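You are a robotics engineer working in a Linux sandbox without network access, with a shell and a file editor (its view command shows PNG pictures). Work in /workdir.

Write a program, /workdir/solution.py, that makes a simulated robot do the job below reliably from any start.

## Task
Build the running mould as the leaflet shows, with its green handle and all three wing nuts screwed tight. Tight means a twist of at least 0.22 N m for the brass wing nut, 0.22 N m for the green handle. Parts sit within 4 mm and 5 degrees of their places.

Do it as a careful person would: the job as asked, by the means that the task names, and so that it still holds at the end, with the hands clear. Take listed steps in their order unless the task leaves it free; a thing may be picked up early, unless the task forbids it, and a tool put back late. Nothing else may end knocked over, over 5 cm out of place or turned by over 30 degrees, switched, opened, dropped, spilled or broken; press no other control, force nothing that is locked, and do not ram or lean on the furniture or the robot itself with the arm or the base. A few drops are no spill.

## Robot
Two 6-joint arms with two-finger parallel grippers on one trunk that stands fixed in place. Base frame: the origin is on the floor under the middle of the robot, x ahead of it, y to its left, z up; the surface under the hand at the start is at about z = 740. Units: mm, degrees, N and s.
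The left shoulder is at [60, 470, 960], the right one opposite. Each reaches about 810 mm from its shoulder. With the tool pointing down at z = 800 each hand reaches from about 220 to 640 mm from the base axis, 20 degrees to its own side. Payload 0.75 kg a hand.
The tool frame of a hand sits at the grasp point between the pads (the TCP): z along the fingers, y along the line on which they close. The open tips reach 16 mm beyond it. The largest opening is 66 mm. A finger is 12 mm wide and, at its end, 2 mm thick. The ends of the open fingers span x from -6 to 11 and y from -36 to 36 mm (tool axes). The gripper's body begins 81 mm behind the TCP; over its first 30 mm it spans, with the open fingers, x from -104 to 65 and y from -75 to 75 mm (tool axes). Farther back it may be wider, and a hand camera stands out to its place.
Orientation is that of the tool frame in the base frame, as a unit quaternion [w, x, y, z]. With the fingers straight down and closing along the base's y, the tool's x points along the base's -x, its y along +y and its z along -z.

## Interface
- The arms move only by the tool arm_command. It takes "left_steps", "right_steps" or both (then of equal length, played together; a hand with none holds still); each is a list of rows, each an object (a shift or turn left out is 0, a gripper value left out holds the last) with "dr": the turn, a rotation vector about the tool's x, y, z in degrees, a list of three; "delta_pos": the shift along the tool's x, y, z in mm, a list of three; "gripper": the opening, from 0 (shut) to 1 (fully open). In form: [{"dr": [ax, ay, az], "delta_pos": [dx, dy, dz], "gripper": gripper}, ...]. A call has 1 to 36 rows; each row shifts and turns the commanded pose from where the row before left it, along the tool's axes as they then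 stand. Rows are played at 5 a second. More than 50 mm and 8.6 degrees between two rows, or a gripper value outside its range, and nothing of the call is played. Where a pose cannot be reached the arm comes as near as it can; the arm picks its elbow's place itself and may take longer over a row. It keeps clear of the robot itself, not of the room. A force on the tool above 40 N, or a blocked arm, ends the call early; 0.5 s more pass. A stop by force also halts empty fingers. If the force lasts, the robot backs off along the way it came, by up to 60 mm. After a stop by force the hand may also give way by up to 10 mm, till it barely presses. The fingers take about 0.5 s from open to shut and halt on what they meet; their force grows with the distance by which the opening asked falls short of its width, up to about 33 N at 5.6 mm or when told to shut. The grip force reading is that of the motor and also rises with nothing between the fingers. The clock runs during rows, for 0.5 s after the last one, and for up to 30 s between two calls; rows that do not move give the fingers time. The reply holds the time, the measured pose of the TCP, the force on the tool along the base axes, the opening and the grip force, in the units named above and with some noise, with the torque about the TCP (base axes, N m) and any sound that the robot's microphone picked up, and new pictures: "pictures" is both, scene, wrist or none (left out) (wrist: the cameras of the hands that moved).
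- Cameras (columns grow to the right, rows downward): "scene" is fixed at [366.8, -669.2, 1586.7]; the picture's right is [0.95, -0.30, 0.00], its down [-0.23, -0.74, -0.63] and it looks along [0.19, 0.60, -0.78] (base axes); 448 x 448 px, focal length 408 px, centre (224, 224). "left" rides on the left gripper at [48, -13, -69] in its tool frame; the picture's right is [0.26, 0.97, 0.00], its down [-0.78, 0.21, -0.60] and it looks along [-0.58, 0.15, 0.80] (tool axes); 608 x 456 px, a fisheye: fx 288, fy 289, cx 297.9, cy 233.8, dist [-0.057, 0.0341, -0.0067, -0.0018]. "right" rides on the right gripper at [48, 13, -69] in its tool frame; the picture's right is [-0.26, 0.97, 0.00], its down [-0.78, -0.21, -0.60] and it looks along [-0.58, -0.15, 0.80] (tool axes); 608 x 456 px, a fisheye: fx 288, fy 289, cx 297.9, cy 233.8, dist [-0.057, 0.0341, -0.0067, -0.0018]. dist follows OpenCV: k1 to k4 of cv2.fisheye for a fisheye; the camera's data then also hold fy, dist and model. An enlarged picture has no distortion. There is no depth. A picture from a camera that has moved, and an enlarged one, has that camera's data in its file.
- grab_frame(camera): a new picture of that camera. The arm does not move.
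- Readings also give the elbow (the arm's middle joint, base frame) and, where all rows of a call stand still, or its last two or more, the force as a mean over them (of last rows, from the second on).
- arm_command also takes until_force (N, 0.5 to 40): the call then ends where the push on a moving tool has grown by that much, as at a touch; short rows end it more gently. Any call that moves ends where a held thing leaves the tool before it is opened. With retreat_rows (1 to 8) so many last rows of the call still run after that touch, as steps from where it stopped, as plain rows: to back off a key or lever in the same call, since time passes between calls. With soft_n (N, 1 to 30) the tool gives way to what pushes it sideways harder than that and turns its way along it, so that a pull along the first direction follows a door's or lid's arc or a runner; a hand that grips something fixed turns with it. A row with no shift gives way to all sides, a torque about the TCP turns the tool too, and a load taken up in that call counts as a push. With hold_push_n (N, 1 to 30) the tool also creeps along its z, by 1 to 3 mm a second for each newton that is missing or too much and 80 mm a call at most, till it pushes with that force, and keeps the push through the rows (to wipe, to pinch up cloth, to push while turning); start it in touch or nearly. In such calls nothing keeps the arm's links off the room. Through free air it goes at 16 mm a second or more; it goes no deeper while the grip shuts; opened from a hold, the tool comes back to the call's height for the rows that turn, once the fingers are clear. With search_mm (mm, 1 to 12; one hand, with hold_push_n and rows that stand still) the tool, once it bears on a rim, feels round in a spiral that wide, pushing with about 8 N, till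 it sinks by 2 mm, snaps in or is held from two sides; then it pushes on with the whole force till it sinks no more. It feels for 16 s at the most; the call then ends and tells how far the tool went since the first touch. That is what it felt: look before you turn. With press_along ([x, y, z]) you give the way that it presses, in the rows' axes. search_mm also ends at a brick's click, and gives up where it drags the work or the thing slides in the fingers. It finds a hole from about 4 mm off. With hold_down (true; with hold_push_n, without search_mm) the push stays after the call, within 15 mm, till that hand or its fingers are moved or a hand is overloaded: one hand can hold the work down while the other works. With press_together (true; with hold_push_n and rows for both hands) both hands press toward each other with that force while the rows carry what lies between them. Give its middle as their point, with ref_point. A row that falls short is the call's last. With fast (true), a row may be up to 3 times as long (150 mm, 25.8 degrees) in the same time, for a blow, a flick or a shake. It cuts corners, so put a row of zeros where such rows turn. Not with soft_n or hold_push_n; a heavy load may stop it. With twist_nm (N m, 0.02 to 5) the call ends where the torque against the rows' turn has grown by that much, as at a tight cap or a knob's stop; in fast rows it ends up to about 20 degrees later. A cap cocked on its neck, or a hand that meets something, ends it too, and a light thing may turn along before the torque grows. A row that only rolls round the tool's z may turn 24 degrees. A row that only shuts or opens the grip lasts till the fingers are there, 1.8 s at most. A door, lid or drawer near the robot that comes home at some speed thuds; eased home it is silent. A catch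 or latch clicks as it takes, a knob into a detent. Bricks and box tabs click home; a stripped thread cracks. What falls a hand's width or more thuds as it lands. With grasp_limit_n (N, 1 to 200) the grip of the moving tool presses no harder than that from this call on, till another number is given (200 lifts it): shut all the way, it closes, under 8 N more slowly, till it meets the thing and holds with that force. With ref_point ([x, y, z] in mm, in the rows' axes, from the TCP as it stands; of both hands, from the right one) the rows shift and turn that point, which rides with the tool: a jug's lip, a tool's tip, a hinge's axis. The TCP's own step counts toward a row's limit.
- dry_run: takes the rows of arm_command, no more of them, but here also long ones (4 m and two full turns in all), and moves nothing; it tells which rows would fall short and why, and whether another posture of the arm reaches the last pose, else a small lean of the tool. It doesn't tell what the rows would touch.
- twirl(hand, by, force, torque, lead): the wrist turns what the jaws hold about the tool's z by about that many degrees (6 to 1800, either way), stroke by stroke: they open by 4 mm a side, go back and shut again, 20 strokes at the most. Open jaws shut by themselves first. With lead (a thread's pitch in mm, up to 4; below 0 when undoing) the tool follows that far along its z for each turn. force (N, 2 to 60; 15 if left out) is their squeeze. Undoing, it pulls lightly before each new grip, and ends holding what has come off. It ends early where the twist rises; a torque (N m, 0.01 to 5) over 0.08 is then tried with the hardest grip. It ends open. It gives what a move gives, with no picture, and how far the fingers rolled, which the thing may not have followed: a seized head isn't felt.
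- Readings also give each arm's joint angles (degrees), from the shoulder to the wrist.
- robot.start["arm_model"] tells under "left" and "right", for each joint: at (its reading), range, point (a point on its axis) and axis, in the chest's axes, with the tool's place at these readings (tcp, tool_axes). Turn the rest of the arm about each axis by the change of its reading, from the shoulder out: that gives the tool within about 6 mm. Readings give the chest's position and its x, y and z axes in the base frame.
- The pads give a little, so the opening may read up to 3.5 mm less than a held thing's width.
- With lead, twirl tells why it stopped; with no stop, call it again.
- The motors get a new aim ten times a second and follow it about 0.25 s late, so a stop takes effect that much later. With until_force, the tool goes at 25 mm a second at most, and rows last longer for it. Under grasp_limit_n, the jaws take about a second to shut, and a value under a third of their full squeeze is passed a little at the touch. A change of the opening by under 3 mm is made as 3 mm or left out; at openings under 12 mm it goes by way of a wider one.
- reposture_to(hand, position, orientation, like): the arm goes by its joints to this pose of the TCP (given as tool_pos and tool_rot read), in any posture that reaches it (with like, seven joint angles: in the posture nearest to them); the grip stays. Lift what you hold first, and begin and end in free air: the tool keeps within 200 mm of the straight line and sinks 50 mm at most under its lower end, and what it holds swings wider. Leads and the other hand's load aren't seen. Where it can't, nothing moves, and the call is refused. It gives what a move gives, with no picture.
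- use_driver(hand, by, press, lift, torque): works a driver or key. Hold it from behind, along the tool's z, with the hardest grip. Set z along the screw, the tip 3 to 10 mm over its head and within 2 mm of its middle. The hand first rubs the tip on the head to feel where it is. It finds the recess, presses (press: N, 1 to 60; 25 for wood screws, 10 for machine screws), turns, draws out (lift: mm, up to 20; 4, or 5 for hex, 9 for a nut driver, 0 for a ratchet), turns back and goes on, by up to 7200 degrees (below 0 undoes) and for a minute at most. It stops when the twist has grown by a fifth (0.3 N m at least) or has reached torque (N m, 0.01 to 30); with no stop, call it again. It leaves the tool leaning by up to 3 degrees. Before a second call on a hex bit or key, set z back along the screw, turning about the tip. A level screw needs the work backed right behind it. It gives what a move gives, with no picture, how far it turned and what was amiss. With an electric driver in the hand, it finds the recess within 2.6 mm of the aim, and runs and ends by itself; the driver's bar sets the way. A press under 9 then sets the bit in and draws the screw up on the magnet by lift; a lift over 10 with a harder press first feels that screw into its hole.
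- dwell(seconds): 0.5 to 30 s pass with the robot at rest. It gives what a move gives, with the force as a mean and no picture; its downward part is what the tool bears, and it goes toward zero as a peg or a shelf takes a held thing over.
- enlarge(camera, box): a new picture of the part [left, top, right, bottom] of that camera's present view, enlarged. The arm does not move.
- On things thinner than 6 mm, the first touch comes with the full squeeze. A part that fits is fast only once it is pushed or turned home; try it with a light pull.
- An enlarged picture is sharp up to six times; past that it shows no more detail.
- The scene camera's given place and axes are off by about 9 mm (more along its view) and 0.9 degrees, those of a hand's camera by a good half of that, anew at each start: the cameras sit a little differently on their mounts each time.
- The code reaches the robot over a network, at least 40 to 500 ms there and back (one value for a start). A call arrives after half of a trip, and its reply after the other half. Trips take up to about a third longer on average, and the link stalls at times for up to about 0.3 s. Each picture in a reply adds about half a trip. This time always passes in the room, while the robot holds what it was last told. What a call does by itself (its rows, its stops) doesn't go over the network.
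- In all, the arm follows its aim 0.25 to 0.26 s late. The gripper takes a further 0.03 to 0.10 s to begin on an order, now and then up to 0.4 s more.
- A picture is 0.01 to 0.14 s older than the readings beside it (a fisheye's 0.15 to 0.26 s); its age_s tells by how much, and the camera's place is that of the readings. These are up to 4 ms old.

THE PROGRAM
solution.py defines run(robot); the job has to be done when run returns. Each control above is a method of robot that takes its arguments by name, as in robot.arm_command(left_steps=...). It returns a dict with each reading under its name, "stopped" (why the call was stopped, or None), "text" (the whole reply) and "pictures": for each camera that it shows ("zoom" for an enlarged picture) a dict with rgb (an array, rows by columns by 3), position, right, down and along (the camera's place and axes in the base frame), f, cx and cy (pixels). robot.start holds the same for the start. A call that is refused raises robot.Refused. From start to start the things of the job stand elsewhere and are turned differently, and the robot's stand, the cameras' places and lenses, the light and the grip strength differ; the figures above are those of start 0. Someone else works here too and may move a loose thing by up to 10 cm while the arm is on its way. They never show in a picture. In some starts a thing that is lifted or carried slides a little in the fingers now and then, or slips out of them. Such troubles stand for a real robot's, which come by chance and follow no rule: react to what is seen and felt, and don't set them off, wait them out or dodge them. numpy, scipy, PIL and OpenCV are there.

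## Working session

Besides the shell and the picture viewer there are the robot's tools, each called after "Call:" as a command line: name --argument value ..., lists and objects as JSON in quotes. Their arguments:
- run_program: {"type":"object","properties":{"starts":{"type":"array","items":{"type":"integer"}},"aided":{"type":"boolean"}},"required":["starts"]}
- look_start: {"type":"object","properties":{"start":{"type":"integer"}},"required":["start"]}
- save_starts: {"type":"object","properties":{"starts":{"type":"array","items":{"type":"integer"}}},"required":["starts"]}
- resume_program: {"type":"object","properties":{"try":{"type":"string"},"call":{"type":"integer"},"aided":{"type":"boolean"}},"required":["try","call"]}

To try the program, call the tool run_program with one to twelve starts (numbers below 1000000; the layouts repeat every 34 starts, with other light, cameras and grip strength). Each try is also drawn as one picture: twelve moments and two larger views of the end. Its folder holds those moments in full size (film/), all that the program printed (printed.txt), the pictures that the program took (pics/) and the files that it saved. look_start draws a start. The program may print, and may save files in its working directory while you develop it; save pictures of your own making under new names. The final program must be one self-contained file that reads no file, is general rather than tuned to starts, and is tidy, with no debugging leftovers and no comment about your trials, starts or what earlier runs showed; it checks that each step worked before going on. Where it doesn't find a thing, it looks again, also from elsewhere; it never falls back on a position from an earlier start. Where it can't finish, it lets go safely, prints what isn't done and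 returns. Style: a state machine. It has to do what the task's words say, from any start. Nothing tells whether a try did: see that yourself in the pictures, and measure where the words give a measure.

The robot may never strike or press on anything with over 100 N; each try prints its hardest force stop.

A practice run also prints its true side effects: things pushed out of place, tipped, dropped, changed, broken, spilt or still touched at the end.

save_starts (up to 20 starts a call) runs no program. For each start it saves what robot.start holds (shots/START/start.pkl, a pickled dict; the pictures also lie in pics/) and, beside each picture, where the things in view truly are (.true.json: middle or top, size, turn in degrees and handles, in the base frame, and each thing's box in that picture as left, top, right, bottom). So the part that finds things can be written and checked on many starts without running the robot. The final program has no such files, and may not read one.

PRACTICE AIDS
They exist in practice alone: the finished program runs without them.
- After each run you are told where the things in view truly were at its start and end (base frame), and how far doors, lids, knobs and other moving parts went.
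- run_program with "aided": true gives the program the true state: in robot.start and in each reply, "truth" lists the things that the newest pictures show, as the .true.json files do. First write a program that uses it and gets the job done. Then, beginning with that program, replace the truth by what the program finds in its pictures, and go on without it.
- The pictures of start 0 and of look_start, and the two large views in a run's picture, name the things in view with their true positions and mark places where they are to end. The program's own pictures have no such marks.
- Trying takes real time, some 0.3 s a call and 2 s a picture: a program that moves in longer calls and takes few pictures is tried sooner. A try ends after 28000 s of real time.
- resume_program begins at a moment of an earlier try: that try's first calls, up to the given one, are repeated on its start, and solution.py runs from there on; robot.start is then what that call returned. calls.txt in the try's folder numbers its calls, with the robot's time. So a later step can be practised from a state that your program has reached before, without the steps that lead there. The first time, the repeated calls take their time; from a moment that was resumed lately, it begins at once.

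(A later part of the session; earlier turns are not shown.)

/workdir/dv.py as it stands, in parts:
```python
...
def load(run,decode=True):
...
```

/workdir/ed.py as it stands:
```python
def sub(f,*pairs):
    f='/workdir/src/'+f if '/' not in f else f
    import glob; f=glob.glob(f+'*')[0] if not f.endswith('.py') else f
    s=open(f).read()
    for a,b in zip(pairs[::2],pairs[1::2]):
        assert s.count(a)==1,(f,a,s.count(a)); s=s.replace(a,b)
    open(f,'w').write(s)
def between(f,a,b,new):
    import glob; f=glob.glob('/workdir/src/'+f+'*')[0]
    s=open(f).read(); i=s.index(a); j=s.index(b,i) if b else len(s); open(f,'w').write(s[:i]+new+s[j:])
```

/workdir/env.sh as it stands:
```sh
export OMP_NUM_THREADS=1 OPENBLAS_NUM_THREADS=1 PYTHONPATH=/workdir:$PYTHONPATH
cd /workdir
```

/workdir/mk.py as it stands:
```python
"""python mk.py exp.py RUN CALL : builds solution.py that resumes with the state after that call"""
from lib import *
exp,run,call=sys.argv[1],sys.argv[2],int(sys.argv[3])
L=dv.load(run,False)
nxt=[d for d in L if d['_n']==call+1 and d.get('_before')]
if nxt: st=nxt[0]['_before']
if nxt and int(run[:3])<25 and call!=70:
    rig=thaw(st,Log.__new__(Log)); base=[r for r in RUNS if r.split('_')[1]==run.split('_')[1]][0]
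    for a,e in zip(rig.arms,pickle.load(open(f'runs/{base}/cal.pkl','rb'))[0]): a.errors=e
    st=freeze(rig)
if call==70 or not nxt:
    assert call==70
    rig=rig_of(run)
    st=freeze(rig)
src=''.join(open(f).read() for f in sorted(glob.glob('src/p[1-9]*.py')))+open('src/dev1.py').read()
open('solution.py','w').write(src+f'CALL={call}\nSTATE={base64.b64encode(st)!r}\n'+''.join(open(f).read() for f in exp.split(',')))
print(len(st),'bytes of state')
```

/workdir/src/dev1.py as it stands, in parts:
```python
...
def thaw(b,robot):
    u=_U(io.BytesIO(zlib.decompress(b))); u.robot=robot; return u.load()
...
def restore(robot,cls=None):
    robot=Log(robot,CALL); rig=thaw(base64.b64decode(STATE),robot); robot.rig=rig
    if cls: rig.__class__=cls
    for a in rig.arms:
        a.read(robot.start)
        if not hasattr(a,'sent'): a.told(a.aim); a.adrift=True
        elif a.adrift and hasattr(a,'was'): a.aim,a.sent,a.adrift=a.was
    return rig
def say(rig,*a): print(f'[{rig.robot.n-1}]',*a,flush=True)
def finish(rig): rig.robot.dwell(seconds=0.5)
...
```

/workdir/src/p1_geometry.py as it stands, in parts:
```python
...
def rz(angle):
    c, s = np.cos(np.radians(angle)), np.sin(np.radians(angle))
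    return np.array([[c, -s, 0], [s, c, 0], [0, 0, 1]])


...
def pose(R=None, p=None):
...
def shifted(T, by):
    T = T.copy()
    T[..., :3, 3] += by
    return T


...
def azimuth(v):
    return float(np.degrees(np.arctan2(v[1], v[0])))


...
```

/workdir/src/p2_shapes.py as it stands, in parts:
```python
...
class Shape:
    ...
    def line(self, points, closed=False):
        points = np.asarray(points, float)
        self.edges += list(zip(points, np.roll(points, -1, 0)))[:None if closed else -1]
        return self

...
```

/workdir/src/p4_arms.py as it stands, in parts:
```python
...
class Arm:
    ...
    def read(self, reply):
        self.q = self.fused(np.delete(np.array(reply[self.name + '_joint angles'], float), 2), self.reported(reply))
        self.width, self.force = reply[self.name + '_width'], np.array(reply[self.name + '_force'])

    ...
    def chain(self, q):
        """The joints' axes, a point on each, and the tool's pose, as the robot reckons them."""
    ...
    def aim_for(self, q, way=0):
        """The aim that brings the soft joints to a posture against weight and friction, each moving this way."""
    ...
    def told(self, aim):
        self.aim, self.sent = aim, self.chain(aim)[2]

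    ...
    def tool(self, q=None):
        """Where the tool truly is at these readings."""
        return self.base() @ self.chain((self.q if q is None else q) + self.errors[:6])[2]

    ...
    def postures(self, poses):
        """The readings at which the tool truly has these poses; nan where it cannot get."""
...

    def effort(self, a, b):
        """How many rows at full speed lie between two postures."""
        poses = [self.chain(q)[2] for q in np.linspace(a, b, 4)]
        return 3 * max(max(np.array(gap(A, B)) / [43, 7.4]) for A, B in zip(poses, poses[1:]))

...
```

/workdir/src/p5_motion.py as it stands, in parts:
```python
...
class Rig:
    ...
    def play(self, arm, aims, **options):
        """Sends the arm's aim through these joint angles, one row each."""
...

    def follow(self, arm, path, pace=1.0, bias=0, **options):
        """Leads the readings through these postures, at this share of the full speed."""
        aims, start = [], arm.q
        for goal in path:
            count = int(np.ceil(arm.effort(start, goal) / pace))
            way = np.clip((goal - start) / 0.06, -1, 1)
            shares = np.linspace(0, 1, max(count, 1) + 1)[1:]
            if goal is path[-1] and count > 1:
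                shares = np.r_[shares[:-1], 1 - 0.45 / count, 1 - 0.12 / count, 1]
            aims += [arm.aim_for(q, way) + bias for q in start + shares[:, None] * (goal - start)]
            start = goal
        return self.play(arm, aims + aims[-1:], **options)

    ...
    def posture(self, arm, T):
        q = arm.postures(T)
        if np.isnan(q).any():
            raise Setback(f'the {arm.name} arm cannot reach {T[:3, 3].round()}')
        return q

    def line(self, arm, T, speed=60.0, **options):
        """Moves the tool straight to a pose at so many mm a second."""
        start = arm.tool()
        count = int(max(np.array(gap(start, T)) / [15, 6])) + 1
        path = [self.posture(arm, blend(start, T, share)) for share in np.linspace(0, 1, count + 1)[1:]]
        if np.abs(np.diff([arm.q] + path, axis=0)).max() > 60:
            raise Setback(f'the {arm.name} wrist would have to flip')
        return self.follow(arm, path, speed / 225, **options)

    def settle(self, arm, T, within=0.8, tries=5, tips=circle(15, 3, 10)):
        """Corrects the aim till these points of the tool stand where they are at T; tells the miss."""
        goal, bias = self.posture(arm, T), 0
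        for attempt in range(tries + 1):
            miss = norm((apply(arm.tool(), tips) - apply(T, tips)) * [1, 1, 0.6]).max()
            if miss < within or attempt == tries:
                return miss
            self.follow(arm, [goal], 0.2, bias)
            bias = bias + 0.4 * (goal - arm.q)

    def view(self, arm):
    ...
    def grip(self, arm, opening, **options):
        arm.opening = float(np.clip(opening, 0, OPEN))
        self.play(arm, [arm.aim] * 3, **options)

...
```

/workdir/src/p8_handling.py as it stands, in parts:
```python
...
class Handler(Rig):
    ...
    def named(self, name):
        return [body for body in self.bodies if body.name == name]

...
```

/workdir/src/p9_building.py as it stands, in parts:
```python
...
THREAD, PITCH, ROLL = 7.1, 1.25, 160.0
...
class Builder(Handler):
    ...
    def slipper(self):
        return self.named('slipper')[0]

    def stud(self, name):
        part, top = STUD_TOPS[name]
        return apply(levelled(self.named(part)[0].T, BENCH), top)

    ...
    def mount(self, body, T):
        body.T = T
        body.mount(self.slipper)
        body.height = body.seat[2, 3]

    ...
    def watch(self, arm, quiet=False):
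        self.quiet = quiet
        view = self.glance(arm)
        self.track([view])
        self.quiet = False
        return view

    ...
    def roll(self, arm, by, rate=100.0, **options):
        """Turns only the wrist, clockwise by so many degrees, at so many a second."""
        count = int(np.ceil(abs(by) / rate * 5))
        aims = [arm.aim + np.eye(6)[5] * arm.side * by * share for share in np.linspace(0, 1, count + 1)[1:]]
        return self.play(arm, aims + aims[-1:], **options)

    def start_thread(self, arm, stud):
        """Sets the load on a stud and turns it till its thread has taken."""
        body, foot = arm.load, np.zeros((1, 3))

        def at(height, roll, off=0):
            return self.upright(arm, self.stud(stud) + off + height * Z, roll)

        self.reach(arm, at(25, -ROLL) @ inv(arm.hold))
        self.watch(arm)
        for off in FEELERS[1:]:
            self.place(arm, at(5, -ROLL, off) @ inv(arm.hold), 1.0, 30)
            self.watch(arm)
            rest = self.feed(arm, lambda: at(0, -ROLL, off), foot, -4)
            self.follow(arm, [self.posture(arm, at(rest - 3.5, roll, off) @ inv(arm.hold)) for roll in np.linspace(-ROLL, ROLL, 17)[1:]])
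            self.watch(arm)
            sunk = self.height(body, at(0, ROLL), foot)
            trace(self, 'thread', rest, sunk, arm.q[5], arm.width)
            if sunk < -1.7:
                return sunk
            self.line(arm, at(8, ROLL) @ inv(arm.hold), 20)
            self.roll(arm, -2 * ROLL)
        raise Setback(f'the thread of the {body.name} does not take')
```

```bash
. /workdir/env.sh; cat > tmp/c1.py <<'E'
from lib import *
L=dv.load('030_start0',False)
for d,e in zip(L[1:],L[2:]):
    if d['_name']=='arm_command' and 445<d['_n']<474:
        r=thaw(d['_before'],None); a=r.arms[0]; q0=a.q; a.read(d); st=d['_kw']['left_steps']
        print(d['_n'],len(st),'tool',a.tool()[:3,3].round(1),'dq',(a.q-q0)[:5],'aim-q-sag',(a.aim-a.aim_for(a.q))[:5],a.width)
print(a.q,a.aim_for(a.q,1)-a.aim_for(a.q))
E
python tmp/c1.py
```

```text
446 21 tool [451.5  55.8 850.4] dq [-0.1  -0.08  0.29 -0.   -0.33] aim-q-sag [-0.23 -0.49 -0.25  0.04  0.07] 39.5
447 3 tool [450.9  56.1 850.6] dq [-0.06  0.02 -0.07  0.24  0.25] aim-q-sag [-0.17 -0.5  -0.18 -0.2  -0.18] 55.5
448 10 tool [453.2  55.6 852.2] dq [-0.04 -0.09 -0.13 -0.23 -0.36] aim-q-sag [-0.13 -0.36 -0.01  0.09  0.32] 55.5
449 1 tool [453.2  55.5 852.4] dq [-0.   -0.02 -0.    0.    0.01] aim-q-sag [-0.13 -0.34 -0.01  0.09  0.31] 55.5
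451 2 tool [453.7  55.4 852.4] dq [-0.    0.   -0.01 -0.08 -0.11] aim-q-sag [ 0.35  1.14 -0.26 -0.03  0.42] 55.5
452 2 tool [451.9  56.6 848.1] dq [0.04 0.39 0.09 0.06 0.27] aim-q-sag [ 0.35  0.88 -0.32  0.03  0.27] 55.5
453 2 tool [451.6  55.5 850.6] dq [ 0.09 -0.17 -0.16  0.01  0.13] aim-q-sag [ 0.25 -0.66 -0.43 -0.06  0.13] 55.5
454 3 tool [452.7  54.5 850.9] dq [ 0.02 -0.03 -0.01 -0.11 -0.4 ] aim-q-sag [ 0.23 -0.63 -0.42  0.05  0.53] 39.5
455 21 tool [451.6  54.  853.3] dq [ 0.21 -0.09 -0.3  -0.26  0.53] aim-q-sag [ 0.02 -0.59 -0.17  0.25 -0.14] 39.5
456 3 tool [451.5  53.6 853.7] dq [ 0.04 -0.03 -0.03 -0.01 -0.03] aim-q-sag [-0.02 -0.56 -0.15  0.26 -0.1 ] 55.5
457 10 tool [451.7  52.2 855.1] dq [-0.02 -0.05 -0.17  0.28 -0.09] aim-q-sag [ 0.   -0.47  0.08  0.05  0.12] 55.5
458 1 tool [451.7  52.2 855.2] dq [ 0.01 -0.01 -0.   -0.01  0.  ] aim-q-sag [-0.   -0.46  0.08  0.06  0.12] 55.5
460 2 tool [454.3  54.1 851.6] dq [-0.32  0.39 -0.04  0.01 -0.27] aim-q-sag [-0.24  1.15 -0.47  0.15  0.51] 55.5
461 2 tool [452.8  55.5 847.6] dq [-0.    0.54 -0.29  0.05  0.63] aim-q-sag [ 0.13  0.73 -0.16  0.13  0.04] 55.5
462 3 tool [453.2  54.8 847.1] dq [-0.01  0.35 -0.58  0.06  0.31] aim-q-sag [ 0.14  0.38  0.43  0.07 -0.27] 38.8
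463 21 tool [452.   55.7 843.7] dq [ 0.05  0.08  0.51 -0.07 -0.26] aim-q-sag [ 0.09  0.24 -0.13  0.08 -0.16] 37.6
464 3 tool [451.7  55.8 844.5] dq [-0.01  0.02 -0.19  0.07  0.3 ] aim-q-sag [ 0.1   0.23  0.05  0.   -0.45] 55.7
465 10 tool [453.   54.1 844.4] dq [ 0.01  0.    0.    0.05 -0.61] aim-q-sag [0.09 0.27 0.1  0.02 0.3 ] 55.7
466 1 tool [452.9  54.1 844.2] dq [-0.   -0.01  0.06  0.01 -0.04] aim-q-sag [0.09 0.28 0.04 0.   0.34] 55.7
468 2 tool [453.7  54.5 849.2] dq [-0.01 -0.54  0.07 -0.2   0.14] aim-q-sag [-0.34 -1.07  1.07  0.02 -0.35] 55.7
469 2 tool [454.5  56.  847.9] dq [-0.25 -0.11  0.46  0.24 -0.34] aim-q-sag [-0.13 -1.05  0.87 -0.02 -0.1 ] 55.7
470 2 tool [452.7  57.1 848. ] dq [ 0.06 -0.21  0.4  -0.01  0.21] aim-q-sag [ 0.4  -0.89  0.54 -0.23 -0.08] 55.7
471 2 tool [452.9  55.9 848.9] dq [ 0.2  -0.05 -0.09 -0.37 -0.17] aim-q-sag [ 0.24  0.87 -0.3   0.1  -0.15] 55.7
472 3 tool [453.4  55.4 848.7] dq [-0.01  0.02  0.   -0.   -0.2 ] aim-q-sag [ 0.25  0.86 -0.3   0.1   0.05] 39.5
473 21 tool [454.4  53.9 848.1] dq [-0.01  0.26 -0.39  0.13 -0.16] aim-q-sag [ 0.26  0.54  0.04 -0.1   0.07] 39.5
[  45.37   52.27   46.62    4.16   81.03 -159.96] [0.26 0.82 0.4  0.11 0.1  0.29]
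```

```bash
. /workdir/env.sh
python - <<'E'
from ed import *
sub('p4',"    def effort(self",'''    def spared(self, goal):
        """A posture with the tool at the goal's place that spares the shoulder a small move, in which it would jerk."""
        stuck = self.q[1] - goal[1]
        if abs(stuck) > 0.5:
            return goal
        axes, points, T = self.chain(goal)
        J = np.vstack([np.radians(np.cross(axes, T[:3, 3] - points)).T, 1.2 * axes.T])
        return goal + np.insert(np.linalg.lstsq(np.delete(J, 1, 1), -stuck * J[:, 1], rcond=None)[0], 1, stuck)

    def effort(self''')
sub('p5','''    def follow(self, arm, path, pace=1.0, bias=0, **options):
        """Leads the readings through these postures, at this share of the full speed."""''','''    def follow(self, arm, path, pace=1.0, relax=True):
        """Leads the readings through these postures, at this share of the full speed.

        Relaxed, the arm ends with no strain on its joints' friction, so that it stays where it is.
        """''',"arm.aim_for(q, way) + bias for","arm.aim_for(q, way) for",
"        return self.play(arm, aims + aims[-1:], **options)\n","        return self.play(arm, aims + aims[-1:] + [aims[-1], arm.aim_for(start)] * relax)\n",
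"    def line(self, arm, T, speed=60.0, **options):","    def line(self, arm, T, speed=60.0):","speed / 225, **options)","speed / 225)",
"        goal, bias = self.posture(arm, T), 0\n","        goal = self.posture(arm, T)\n",
"""            self.follow(arm, [goal], 0.2, bias)
            bias = bias + 0.4 * (goal - arm.q)
""","            self.follow(arm, [arm.spared(goal)], 0.2)\n")
sub('p9',"for roll in np.linspace(-ROLL, ROLL, 17)[1:]])","for roll in np.linspace(-ROLL, ROLL, 17)[1:]], relax=False)")
E
cat > src/x5.py <<'E'
def run(robot):
    rig=restore(robot,Builder); arm=rig.arms[0]; n=[b for b in rig.named('nut') if b.base][0]; stud='low'
    def rep(tag):
        r=rig.robot.last; say(rig,tag,'q6',round(arm.q[5],2),'lag',round(arm.aim[5]-arm.q[5],2),'at',arm.tool()[:3,3].round(1),'F',arm.force,'Mz',r['left_wrist_torque'][2],'w',arm.width,r['stopped'] or '','heard' in r['text'] and r['text'][-60:] or '')
    arm.told(arm.q.copy()); rep('start')
    rig.mount(n,shifted(n.T@pose(rz(-(arm.q[5]-20.5)*arm.side)),0*Z))
    for i in range(10):
        rig.roll(arm,0.7); rig.play(arm,[arm.aim]*2); rep('step')
        if i%2: rig.watch(arm,True); say(rig,'yaw',round(azimuth(rig.slipper.T[:3,0]),2),rig.stud(stud))
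    rig.roll(arm,-3); rep('back')
    rig.grip(arm,56); rep('open')
    rig.roll(arm,-3); rep('roll')
    rig.play(arm,[arm.postures(shifted(arm.tool(arm.aim),30*Z))]); rep('up 30')
    finish(rig)
E
python mk.py src/x5.py 030_start0 500
```

```text
5189 bytes of state
```

Call:
resume_program --try "030_start0" --call 500 --aided true

```text
start 0: the program ran to its end; ended at 807 s after 35 calls; force stops 0; side effects: none; picture: runs/031_start0/film.png
truly, at the start (base frame, mm): mould slipper middle [542.0, 8.0, 791.0], turned -57.0 degrees; mould stock middle [481.0, 213.0, 791.0], turned -78.0 degrees; zinc template middle [455.0, 308.0, 789.0], turned -93.0 degrees; red brace middle [476.0, -281.0, 746.0], turned 84.0 degrees; red brace middle [578.0, -306.0, 746.0], turned 95.0 degrees; green handle middle [621.0, -153.0, 757.0], turned 7.0 degrees; brass wing nut middle [362.0, 53.0, 748.0], turned -103.0 degrees; brass wing nut middle [365.0, -423.0, 748.0], turned -66.0 degrees; brass wing nut middle [673.0, -384.0, 748.0], turned -175.0 degrees; template rest middle [456.0, 308.0, 781.0], turned -93.0 degrees
truly, at the end (base frame, mm): mould slipper middle [394.0, -40.0, 791.0], turned -122.0 degrees; mould stock middle [449.0, -74.0, 791.0], turned -122.0 degrees; zinc template middle [459.0, -81.0, 777.0], turned -122.0 degrees; red brace middle [483.0, -31.0, 818.0], turned -70.0 degrees; red brace middle [425.0, -124.0, 830.0], turned 6.0 degrees; green handle middle [621.0, -153.0, 757.0], turned 7.0 degrees; brass wing nut middle [452.0, 54.0, 834.0], turned -8.0 degrees; brass wing nut middle [365.0, -423.0, 748.0], turned -66.0 degrees; brass wing nut middle [673.0, -384.0, 748.0], turned -175.0 degrees; template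 rest middle [456.0, 307.0, 781.0], turned -94.0 degrees; leaflet middle [816.0, -55.0, 873.0], turned -79.0 degrees
[500] start q6 -51.61 lag 0.0 at [455.7  56.2 846.1] F [-4.3  2.7  0.5] Mz -0.25 w 39.5 stopped in row 9 (left hand): the torque grew by the amount asked; the commanded pose is now the measured one 
[502] step q6 -51.39 lag -0.92 at [455.5  56.3 846. ] F [-2.6  1.4 -0.1] Mz 0.01 w 39.5  
[504] step q6 -51.58 lag -1.43 at [455.7  56.2 845.9] F [-3.3  2.9  0.2] Mz 0.21 w 39.5  
[506] yaw -121.63 [455.97  55.95 830.8 ]
[508] step q6 -52.08 lag -1.63 at [455.9  56.3 846. ] F [-4.   3.1  0.1] Mz 0.22 w 39.5  
[510] step q6 -52.87 lag -1.54 at [455.8  56.5 846. ] F [-5.3  4.6 -0.4] Mz 0.22 w 39.5  
[512] yaw -121.89 [456.07  56.27 830.8 ]
[514] step q6 -53.44 lag -1.67 at [456.4  55.8 845.6] F [ 5.6 -5.1  1.8] Mz 0.16 w 39.5  
[516] step q6 -54.42 lag -1.39 at [456.4  55.9 845.6] F [ 1.6 -1.4  0. ] Mz 0.22 w 39.5  
[518] yaw -122.3 [456.63  55.76 830.8 ]
[520] step q6 -54.78 lag -1.73 at [456.4  56.4 845.6] F [-4.5  3.9  0.8] Mz 0.25 w 39.5  
[522] step q6 -55.59 lag -1.62 at [456.4  56.4 845.6] F [-2.7  1.8 -0.2] Mz 0.28 w 39.5  
[524] yaw -122.49 [456.65  56.38 830.8 ]
[526] step q6 -56.58 lag -1.33 at [456.6  56.7 845.7] F [-1.6  1.6 -1. ] Mz 0.26 w 39.5  
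[528] step q6 -56.98 lag -1.63 at [456.8  56.5 845.7] F [-2.6  2.2  0.3] Mz 0.27 w 39.5  
[530] yaw -122.83 [457.1   56.41 830.8 ]
[531] back q6 -55.52 lag -0.1 at [455.4  56.5 845.8] F [-2.4  3.8 -0.7] Mz -0.29 w 39.5  
[532] open q6 -54.81 lag -0.81 at [456.4  55.5 844.7] F [ 7.1 -6.8  0.1] Mz -0.08 w 55.5  
[533] roll q6 -52.04 lag -0.57 at [454.7  56.2 845.1] F [-2.4  3.  -0.9] Mz -0.06 w 55.5  
[534] up 30 q6 -51.8 lag -0.82 at [454.1  57.3 863.2] F [-0.1 -0.3 -3.6] Mz -0.04 w 55.5
```

```bash
. /workdir/env.sh
cat > src/x5.py <<'E'
def run(robot):
    rig=restore(robot,Builder); arm=rig.arms[0]; n=[b for b in rig.named('nut') if b.base][0]; stud='low'
    def rep(tag):
        r=rig.robot.last; say(rig,tag,'q6',round(arm.q[5],2),'lag',round(arm.aim[5]-arm.q[5],2),'at',arm.tool()[:3,3].round(1),'Mz',r['left_wrist_torque'][2],'w',arm.width,r['stopped'] or '','heard' in r['text'] and r['text'][-60:] or '','yaw',round(azimuth(rig.slipper.T[:3,0]),2),'nut',[t['yaw'] for t in r.get('truth') or [] if 'nut' in t['name'] and t['centre'][2]>800])
    arm.told(arm.q.copy())
    rig.bodies.remove(n)
    for i in range(12):
        rig.roll(arm,2.5); rig.play(arm,[arm.aim]*3,pictures='scene'); r=rig.robot.last; rig.watch(arm,True); rig.robot.last=r; rep('step')
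    finish(rig)
E
python mk.py src/x5.py 030_start0 500
```

```text
5189 bytes of state
```

Call:
resume_program --try "030_start0" --call 500 --aided true

```text
start 0: the program crashed; ended at 809 s after 37 calls; force stops 0; side effects: none; picture: runs/032_start0/film.png
truly, at the start (base frame, mm): mould slipper middle [542.0, 8.0, 791.0], turned -57.0 degrees; mould stock middle [481.0, 213.0, 791.0], turned -78.0 degrees; zinc template middle [455.0, 308.0, 789.0], turned -93.0 degrees; red brace middle [476.0, -281.0, 746.0], turned 84.0 degrees; red brace middle [578.0, -306.0, 746.0], turned 95.0 degrees; green handle middle [621.0, -153.0, 757.0], turned 7.0 degrees; brass wing nut middle [362.0, 53.0, 748.0], turned -103.0 degrees; brass wing nut middle [365.0, -423.0, 748.0], turned -66.0 degrees; brass wing nut middle [673.0, -384.0, 748.0], turned -175.0 degrees; template rest middle [456.0, 308.0, 781.0], turned -93.0 degrees
truly, at the end (base frame, mm): mould slipper middle [389.0, -40.0, 791.0], turned -122.0 degrees; mould stock middle [444.0, -75.0, 791.0], turned -122.0 degrees; zinc template middle [454.0, -81.0, 777.0], turned -122.0 degrees; red brace middle [477.0, -32.0, 818.0], turned -70.0 degrees; red brace middle [418.0, -124.0, 830.0], turned 5.0 degrees; green handle middle [621.0, -153.0, 757.0], turned 7.0 degrees; brass wing nut middle [447.0, 53.0, 834.0], turned -10.0 degrees; brass wing nut middle [365.0, -423.0, 748.0], turned -66.0 degrees; brass wing nut middle [673.0, -384.0, 748.0], turned -175.0 degrees; template rest middle [456.0, 307.0, 781.0], turned -94.0 degrees; leaflet middle [816.0, -55.0, 873.0], turned -79.0 degrees
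[504] step q6 -52.5 lag -1.61 at [456.   56.8 846. ] Mz 0.21 w 39.5   yaw -121.99 nut [-5.0]
[508] step q6 -54.96 lag -1.65 at [457.1  56.2 845.8] Mz 0.27 w 39.5   yaw -122.5 nut [-7.0]
[512] step q6 -57.37 lag -1.74 at [456.9  56.5 845.8] Mz 0.26 w 39.5   yaw -122.68 nut [-9.0]
[516] step q6 -60.2 lag -1.41 at [457.6  56.1 845.6] Mz 0.26 w 39.5   yaw -124.23 nut [-11.0]
[520] step q6 -62.48 lag -1.63 at [457.5  57.4 845.8] Mz 0.35 w 39.5   yaw -124.23 nut [-12.0]
[524] step q6 -65.09 lag -1.52 at [457.7  57.8 845.8] Mz 0.27 w 39.3   yaw -124.23 nut [-12.0]
[528] step q6 -67.55 lag -1.57 at [458.4  57.7 845.7] Mz 0.22 w 38.8   yaw -124.45 nut [-13.0]
[532] step q6 -70.26 lag -1.35 at [458.5  57.5 845.6] Mz 0.22 w 38.8   yaw -124.49 nut [-13.0]
[536] step q6 -73.17 lag -0.94 at [458.5  58.1 845.9] Mz -0.09 w 37.4   yaw -124.41 nut [-13.0]
Traceback (most recent call last):
  File "solution.py", line 1902, in run
    rig.roll(arm,2.5); rig.play(arm,[arm.aim]*3,pictures='scene'); r=rig.robot.last; rig.watch(arm,True); rig.robot.last=r; rep('step')
    ~~~~~~~~^^^^^^^^^
  File "solution.py", line 1822, in roll
    return self.play(arm, aims + aims[-1:], **options)
           ~~~~~~~~~^^^^^^^^^^^^^^^^^^^^^^^^^^^^^^^^^^
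  File "solution.py", line 854, in play
    raise Setback(f'the {arm.name} arm was stopped: {reply["stopped"]}')
<run_path>.Setback: the left arm was stopped: stopped in row 2 (left hand): the held thing left the tool; the commanded pose is now the measured one
```

```bash
. /workdir/env.sh; wc -l src/*.py
```

```text
    39 src/dev0.py
    47 src/dev1.py
    30 src/e2.py
    11 src/e3.py
    22 src/e4.py
    30 src/e5.py
    13 src/e6.py
     5 src/e7.py
     9 src/e8.py
    45 src/kin0.py
   112 src/p1_geometry.py
   186 src/p2_shapes.py
   199 src/p3_vision.py
   281 src/p4_arms.py
   199 src/p5_motion.py
   192 src/p6_finding.py
   311 src/p7_planning.py
   208 src/p8_handling.py
   157 src/p9_building.py
    75 src/vis0.py
    67 src/x0.py
    15 src/x1.py
    14 src/x2.py
    14 src/x3.py
    20 src/x4.py
     9 src/x5.py
  2310 total
```

```bash
. /workdir/env.sh; cat src/p1_geometry.py src/p2_shapes.py
```

```text
"""Builds the running mould of the leaflet with two soft arms and their hand cameras.

The program calibrates both arms on the bench's texture, finds the parts by fitting their
shapes to the pictures, and then runs a state machine with one state for each step of the job.
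Lengths are in mm and angles in degrees; poses are 4 x 4 matrices in the base frame.
"""
import collections
import copy
import functools
import itertools

import cv2
import numpy as np
from scipy.linalg import block_diag
from scipy.spatial import ConvexHull
from scipy.spatial.transform import Rotation

BENCH = 740.0
X, Y, Z = np.eye(3)


# ---------------------------------------------------------------- geometry

def rx(angle):
    c, s = np.cos(np.radians(angle)), np.sin(np.radians(angle))
    return np.array([[1, 0, 0], [0, c, -s], [0, s, c]])


def ry(angle):
    c, s = np.cos(np.radians(angle)), np.sin(np.radians(angle))
    return np.array([[c, 0, s], [0, 1, 0], [-s, 0, c]])


def rz(angle):
    c, s = np.cos(np.radians(angle)), np.sin(np.radians(angle))
    return np.array([[c, -s, 0], [s, c, 0], [0, 0, 1]])


def rmat(vector):
    return cv2.Rodrigues(np.radians(np.asarray(vector, float)))[0]


def rvec(R):
    return np.degrees(Rotation.from_matrix(R[:3, :3]).as_rotvec())


def pose(R=None, p=None):
    T = np.eye(4)
    if R is not None:
        T[:3, :3] = R
    if p is not None:
        T[:3, 3] = p
    return T


def inv(T):
    return pose(T[:3, :3].T, -T[:3, :3].T @ T[:3, 3])


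def apply(T, points):
    return np.asarray(points) @ T[:3, :3].T + T[:3, 3]


def shifted(T, by):
    T = T.copy()
    T[..., :3, 3] += by
    return T


def turned(T, R, about):
    return pose(R @ T[:3, :3], about + R @ (T[:3, 3] - about))


def blend(A, B, share):
    turn = rmat(share * rvec(B[:3, :3] @ A[:3, :3].T))
    return pose(turn @ A[:3, :3], A[:3, 3] + share * (B[:3, 3] - A[:3, 3]))


def norm(v):
    return np.linalg.norm(v, axis=-1)


def unit(v):
    v = np.asarray(v, float)
    return v / np.maximum(norm(v)[..., None], 1e-12)


def angle_between(a, b):
    return float(np.degrees(np.arccos(np.clip(unit(a) @ unit(b), -1, 1))))


def azimuth(v):
    return float(np.degrees(np.arctan2(v[1], v[0])))


def gap(A, B):
    """Distance and angle between two poses."""
    return float(norm(A[:3, 3] - B[:3, 3])), float(norm(rvec(A[:3, :3] @ B[:3, :3].T)))


def swing(a, b):
    """The least rotation that turns direction a into b."""
    return rmat(unit(np.cross(a, b)) * angle_between(a, b))


def frame(z, y, p):
    """The pose at p with this z axis and its y axis nearest to y."""
    z = unit(z)
    x = unit(np.cross(y, z))
    return pose(np.array([x, np.cross(z, x), z]).T, p)


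# ---------------------------------------------------------------- shapes

class Shape:
    """Convex solids, for hiding and for collisions, and the edges that a camera sees of them."""

    def __init__(self):
        self.hulls, self.edges, self.lathes = [], [], []

    def solid(self, corners):
        self.hulls.append(np.asarray(corners, float))
        return self

    def line(self, points, closed=False):
        points = np.asarray(points, float)
        self.edges += list(zip(points, np.roll(points, -1, 0)))[:None if closed else -1]
        return self

    def prism(self, axis, span, outline, pieces=None, sharp=None):
        """An outline drawn out along an axis; a hollow outline needs its convex pieces."""
        ends = [np.insert(np.array(outline, float), axis, at, 1) for at in span]
        self.line(ends[0], True).line(ends[1], True)
        self.edges += [(ends[0][i], ends[1][i]) for i in sharp or range(len(outline))]
        for piece in pieces or [outline]:
            self.solid(np.vstack([np.insert(np.array(piece, float), axis, at, 1) for at in span]))
        return self

    def box(self, x, y, z):
        return self.prism(2, z, rectangle(x, y))

    def block(self, x, y, z):
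        return self.solid(list(itertools.product(x, y, z)))

    def ring(self, x, y, z, radius):
        return self.line(circle(radius, 20, z) + [x, y, 0], True)

    def lathe(self, x, y, profile, count=24):
        """A convex turned body about a vertical axis, from its (radius, height) profile."""
        self.lathes.append(np.vstack([circle(radius, count, z) for radius, z in profile]) + [x, y, 0])
        return self.solid(np.vstack([circle(radius, count // 2, z) for radius, z in profile]) + [x, y, 0])

    def stud(self, x, y, foot, top):
        return self.lathe(x, y, [(STUD, foot), (STUD, top)], 16)

    def done(self, spacing=6.0):
        planes, skin = [], []
        for corners in self.hulls:
            hull = ConvexHull(corners)
            planes.append(np.unique(hull.equations.round(5), axis=0))
            skin.append(corners[hull.vertices])
            for i, j in {tuple(sorted(e)) for t in hull.simplices for e in itertools.combinations(t, 2)}:
                count = int(norm(corners[i] - corners[j]) / spacing) + 2
                skin.append(np.linspace(corners[i], corners[j], count)[1:-1])
        self.planes = np.vstack(planes).astype(np.float32)
        self.first = np.cumsum([0] + [len(p) for p in planes[:-1]])
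        skin = np.vstack(skin)
        self.skin = skin[np.unique((skin / (0.6 * spacing)).round(), axis=0, return_index=True)[1]]
        self.corners = np.vstack(self.hulls)
        self.centre = (self.corners.min(0) + self.corners.max(0)) / 2
        self.half = self.corners.max(0) - self.centre
        self.radius = norm(self.corners - self.centre).max()
        self.edges = np.array(self.edges).reshape(-1, 2, 3)
        return self

    def distance(self, points):
        """How far points lie outside at the least; below 0 inside."""
        heights = self.planes[:, :3] @ points.T.astype(np.float32) + self.planes[:, 3:]
        return np.maximum.reduceat(heights, self.first).min(0)

    def hides(self, eye, points, grow=-0.2):
        """Which points the shape, grown by so much, hides from the eye."""
        outside = (self.planes[:, :3] @ eye + self.planes[:, 3] - grow).astype(np.float32)[:, None]
        rate = self.planes[:, :3] @ (points - eye).T.astype(np.float32)
        rate[np.abs(rate) < 1e-6] = 1e-6
        at = -outside / rate
        enter = np.maximum.reduceat(np.where(rate < 0, at, 0), self.first)
        leave = np.minimum.reduceat(np.where(rate > 0, at, 1), self.first)
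        return (np.maximum(enter, 0) < np.minimum(leave, 1)).any(0)

    def contours(self, eye):
        """The edges, with the outlines that the turned bodies show to this eye."""
        found = [self.edges]
        for points in self.lathes:
            towards = unit(points.mean(0) - eye)
            local = (points - eye) @ frame(towards, np.eye(3)[np.abs(towards).argmin()], eye)[:3, :3]
            rim = points[cv2.convexHull((local[:, :2] / local[:, 2:]).astype(np.float32), returnPoints=False)[:, 0]]
            found.append(np.stack([rim, np.roll(rim, -1, 0)], 1))
        return np.vstack(found)


def rectangle(a, b):
    return [(a[0], b[0]), (a[1], b[0]), (a[1], b[1]), (a[0], b[1])]


def circle(radius, count, z=0.0):
    turn = np.arange(count) * 2 * np.pi / count
    return np.stack([radius * np.cos(turn), radius * np.sin(turn), np.full(count, z)], 1)


STUD = 3.7
CENTRE_STUD, STOCK_STUD = np.array([0.0, 8.0]), np.array([0.0, 140.0])
LOW_STUD, HIGH_STUD = np.array([-110.0, 0.0]), np.array([110.0, 0.0])
ARCH = [(0, 17), (1, 20.5), (4, 21.6), (7, 20.4), (9, 21.5), (11, 25.1), (15, 26.4), (18, 25.9), (27, 30.1),
        (37, 33.1), (47, 34.6), (60, 35.1)]


def arch(first, last, drop):
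    half = [(along * (last - first) / 120, height - drop) for along, height in ARCH]
    return [(first + a, b) for a, b in half] + [(last - a, b) for a, b in half[-2::-1]]


def arch_pieces(curve, near, far, foot, top):
    return [rectangle((near, curve[0][0]), (foot, top)), rectangle((curve[-1][0], far), (foot, top)),
            rectangle((near, far), (curve[11][1], top)),
            [curve[2], curve[5], curve[9], (curve[9][0], top), (near, top)],
            [curve[-3], curve[-6], curve[-10], (curve[-10][0], top), (far, top)]]


def slipper_shape():
    shape = Shape().box((-130, 130), (-25, 25), (0, 17.6)).stud(*CENTRE_STUD, 17.6, 78.9)
    for side, top in ((-1, 71.8), (1, 83.8)):
        shape.box((110 * side - 15.8, 110 * side + 15.8), (-19.8, 19.8), (17.6, top)).stud(110 * side, 0, top, top + 19)
        shape.prism(1, (-22, 22), [(9.7 * side, 17.6), (34 * side, 17.6), (22.2 * side, 39.5), (9.7 * side, 39.5)])
    return shape.done()


def stock_shape():
    curve = arch(23, 143, 0)
    outline = [(143, 0), (167, 0), (167, 70), (-54, 70), (-54, 0), (-34, 0), (-34, 18), (18, 18), (18, 0), (23, 0)]
    pieces = arch_pieces(curve, 18, 167, 0, 70) + [rectangle((-54, -34), (0, 70)), rectangle((-54, 23), (18, 70))]
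    return Shape().prism(0, (-9, 9), outline + curve, pieces, range(10)).ring(0, 0, 70, 4.4).stud(0, 132, 70, 102.7).done()


def template_shape():
    curve = arch(25.5, 141, 2.2)
    outline = [(141, 2), (157, 2), (157, 70), (20, 70), (20, 2), (25.5, 2)]
    shape = Shape().prism(0, (9.5, 11.5), outline + curve, arch_pieces(curve, 20, 157, 2, 72), range(6))
    shape.box((-11.5, 11.5), (-20, 157), (70, 72)).box((-11.5, -9.5), (20, 157), (56, 70))
    for y, z in itertools.product((0, 132), (70, 72)):
        shape.ring(0, y, z, 5)
    return shape.done()


def brace_shape():
    return Shape().box((-103, 103), (-12, 12), (0, 11.6)).ring(-89, 0, 11.6, 5.1).ring(89, 0, 11.6, 5.1).done()


def nut_shape():
    shape = Shape().lathe(0, 0, [(8, 0), (6.6, 9.1)])
    shape.ring(0, 0, 0, 8).ring(0, 0, 0, 4.4).ring(0, 0, 9.1, 6.6).ring(0, 0, 9.1, 4.4)
    wing = [(7.6, 1.2), (12.1, 2), (19.1, 9), (20.6, 15.1), (18.1, 19.2), (13, 18.7), (6.3, 9.3)]
    for side in (-1, 1):
        shape.prism(1, (-1.7, 1.7), [(side * x, z) for x, z in wing])
    return shape.done(4)


def handle_shape():
    bulb = [(9.3, 16), (13, 20), (16.5, 25), (18, 30), (17.5, 35), (14.5, 40), (9, 43), (1, 44)]
    return Shape().lathe(0, 0, [(10, 0), (10, 5), (9.3, 16)]).lathe(0, 0, bulb).ring(0, 0, 5, 10).done()


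def rest_shape():
    return Shape().box((-30, 30), (-97.5, 97.5), (0, 9.5)).box((-8, 8), (-77.3, 77.3), (9.5, 82)).done()


def leaflet_shape():
    face = [(-210, -96.5, 0), (210, -96.5, 0), (210, 29, 267), (-210, 29, 267)]
    return Shape().line(face, True).solid(face + [(-210, 96.5, 0), (210, 96.5, 0)]).done(12)


@functools.cache
def hand_shape(width, whole=True):
    """A gripper opened so many mm, or only its fingers, in the tool frame."""
    shape = Shape()
    levels = [(16, (-2.3, 8.3), (0, 2)), (-35, (-21, 20), (4.3, 22)), (-55, (-29, 30), (6, 26.5)), (-74, (-21, 21), (6, 26.5))]
    for side in (-1, 1):
        shape.solid([(x, side * (width / 2 + y), z) for z, xs, ys in levels for x in xs for y in ys])
    if whole:
        shape.block((-37, 33), (-78, 78), (-104, -74)).block((40, 68), (-32, 32), (-100, -66))
        shape.block((-117, 45), (-28, 28), (-150, -96))
    return shape.done(5)


SHAPES = dict(slipper=slipper_shape(), stock=stock_shape(), template=template_shape(), brace=brace_shape(),
              nut=nut_shape(), handle=handle_shape(), rest=rest_shape(), leaflet=leaflet_shape())
```

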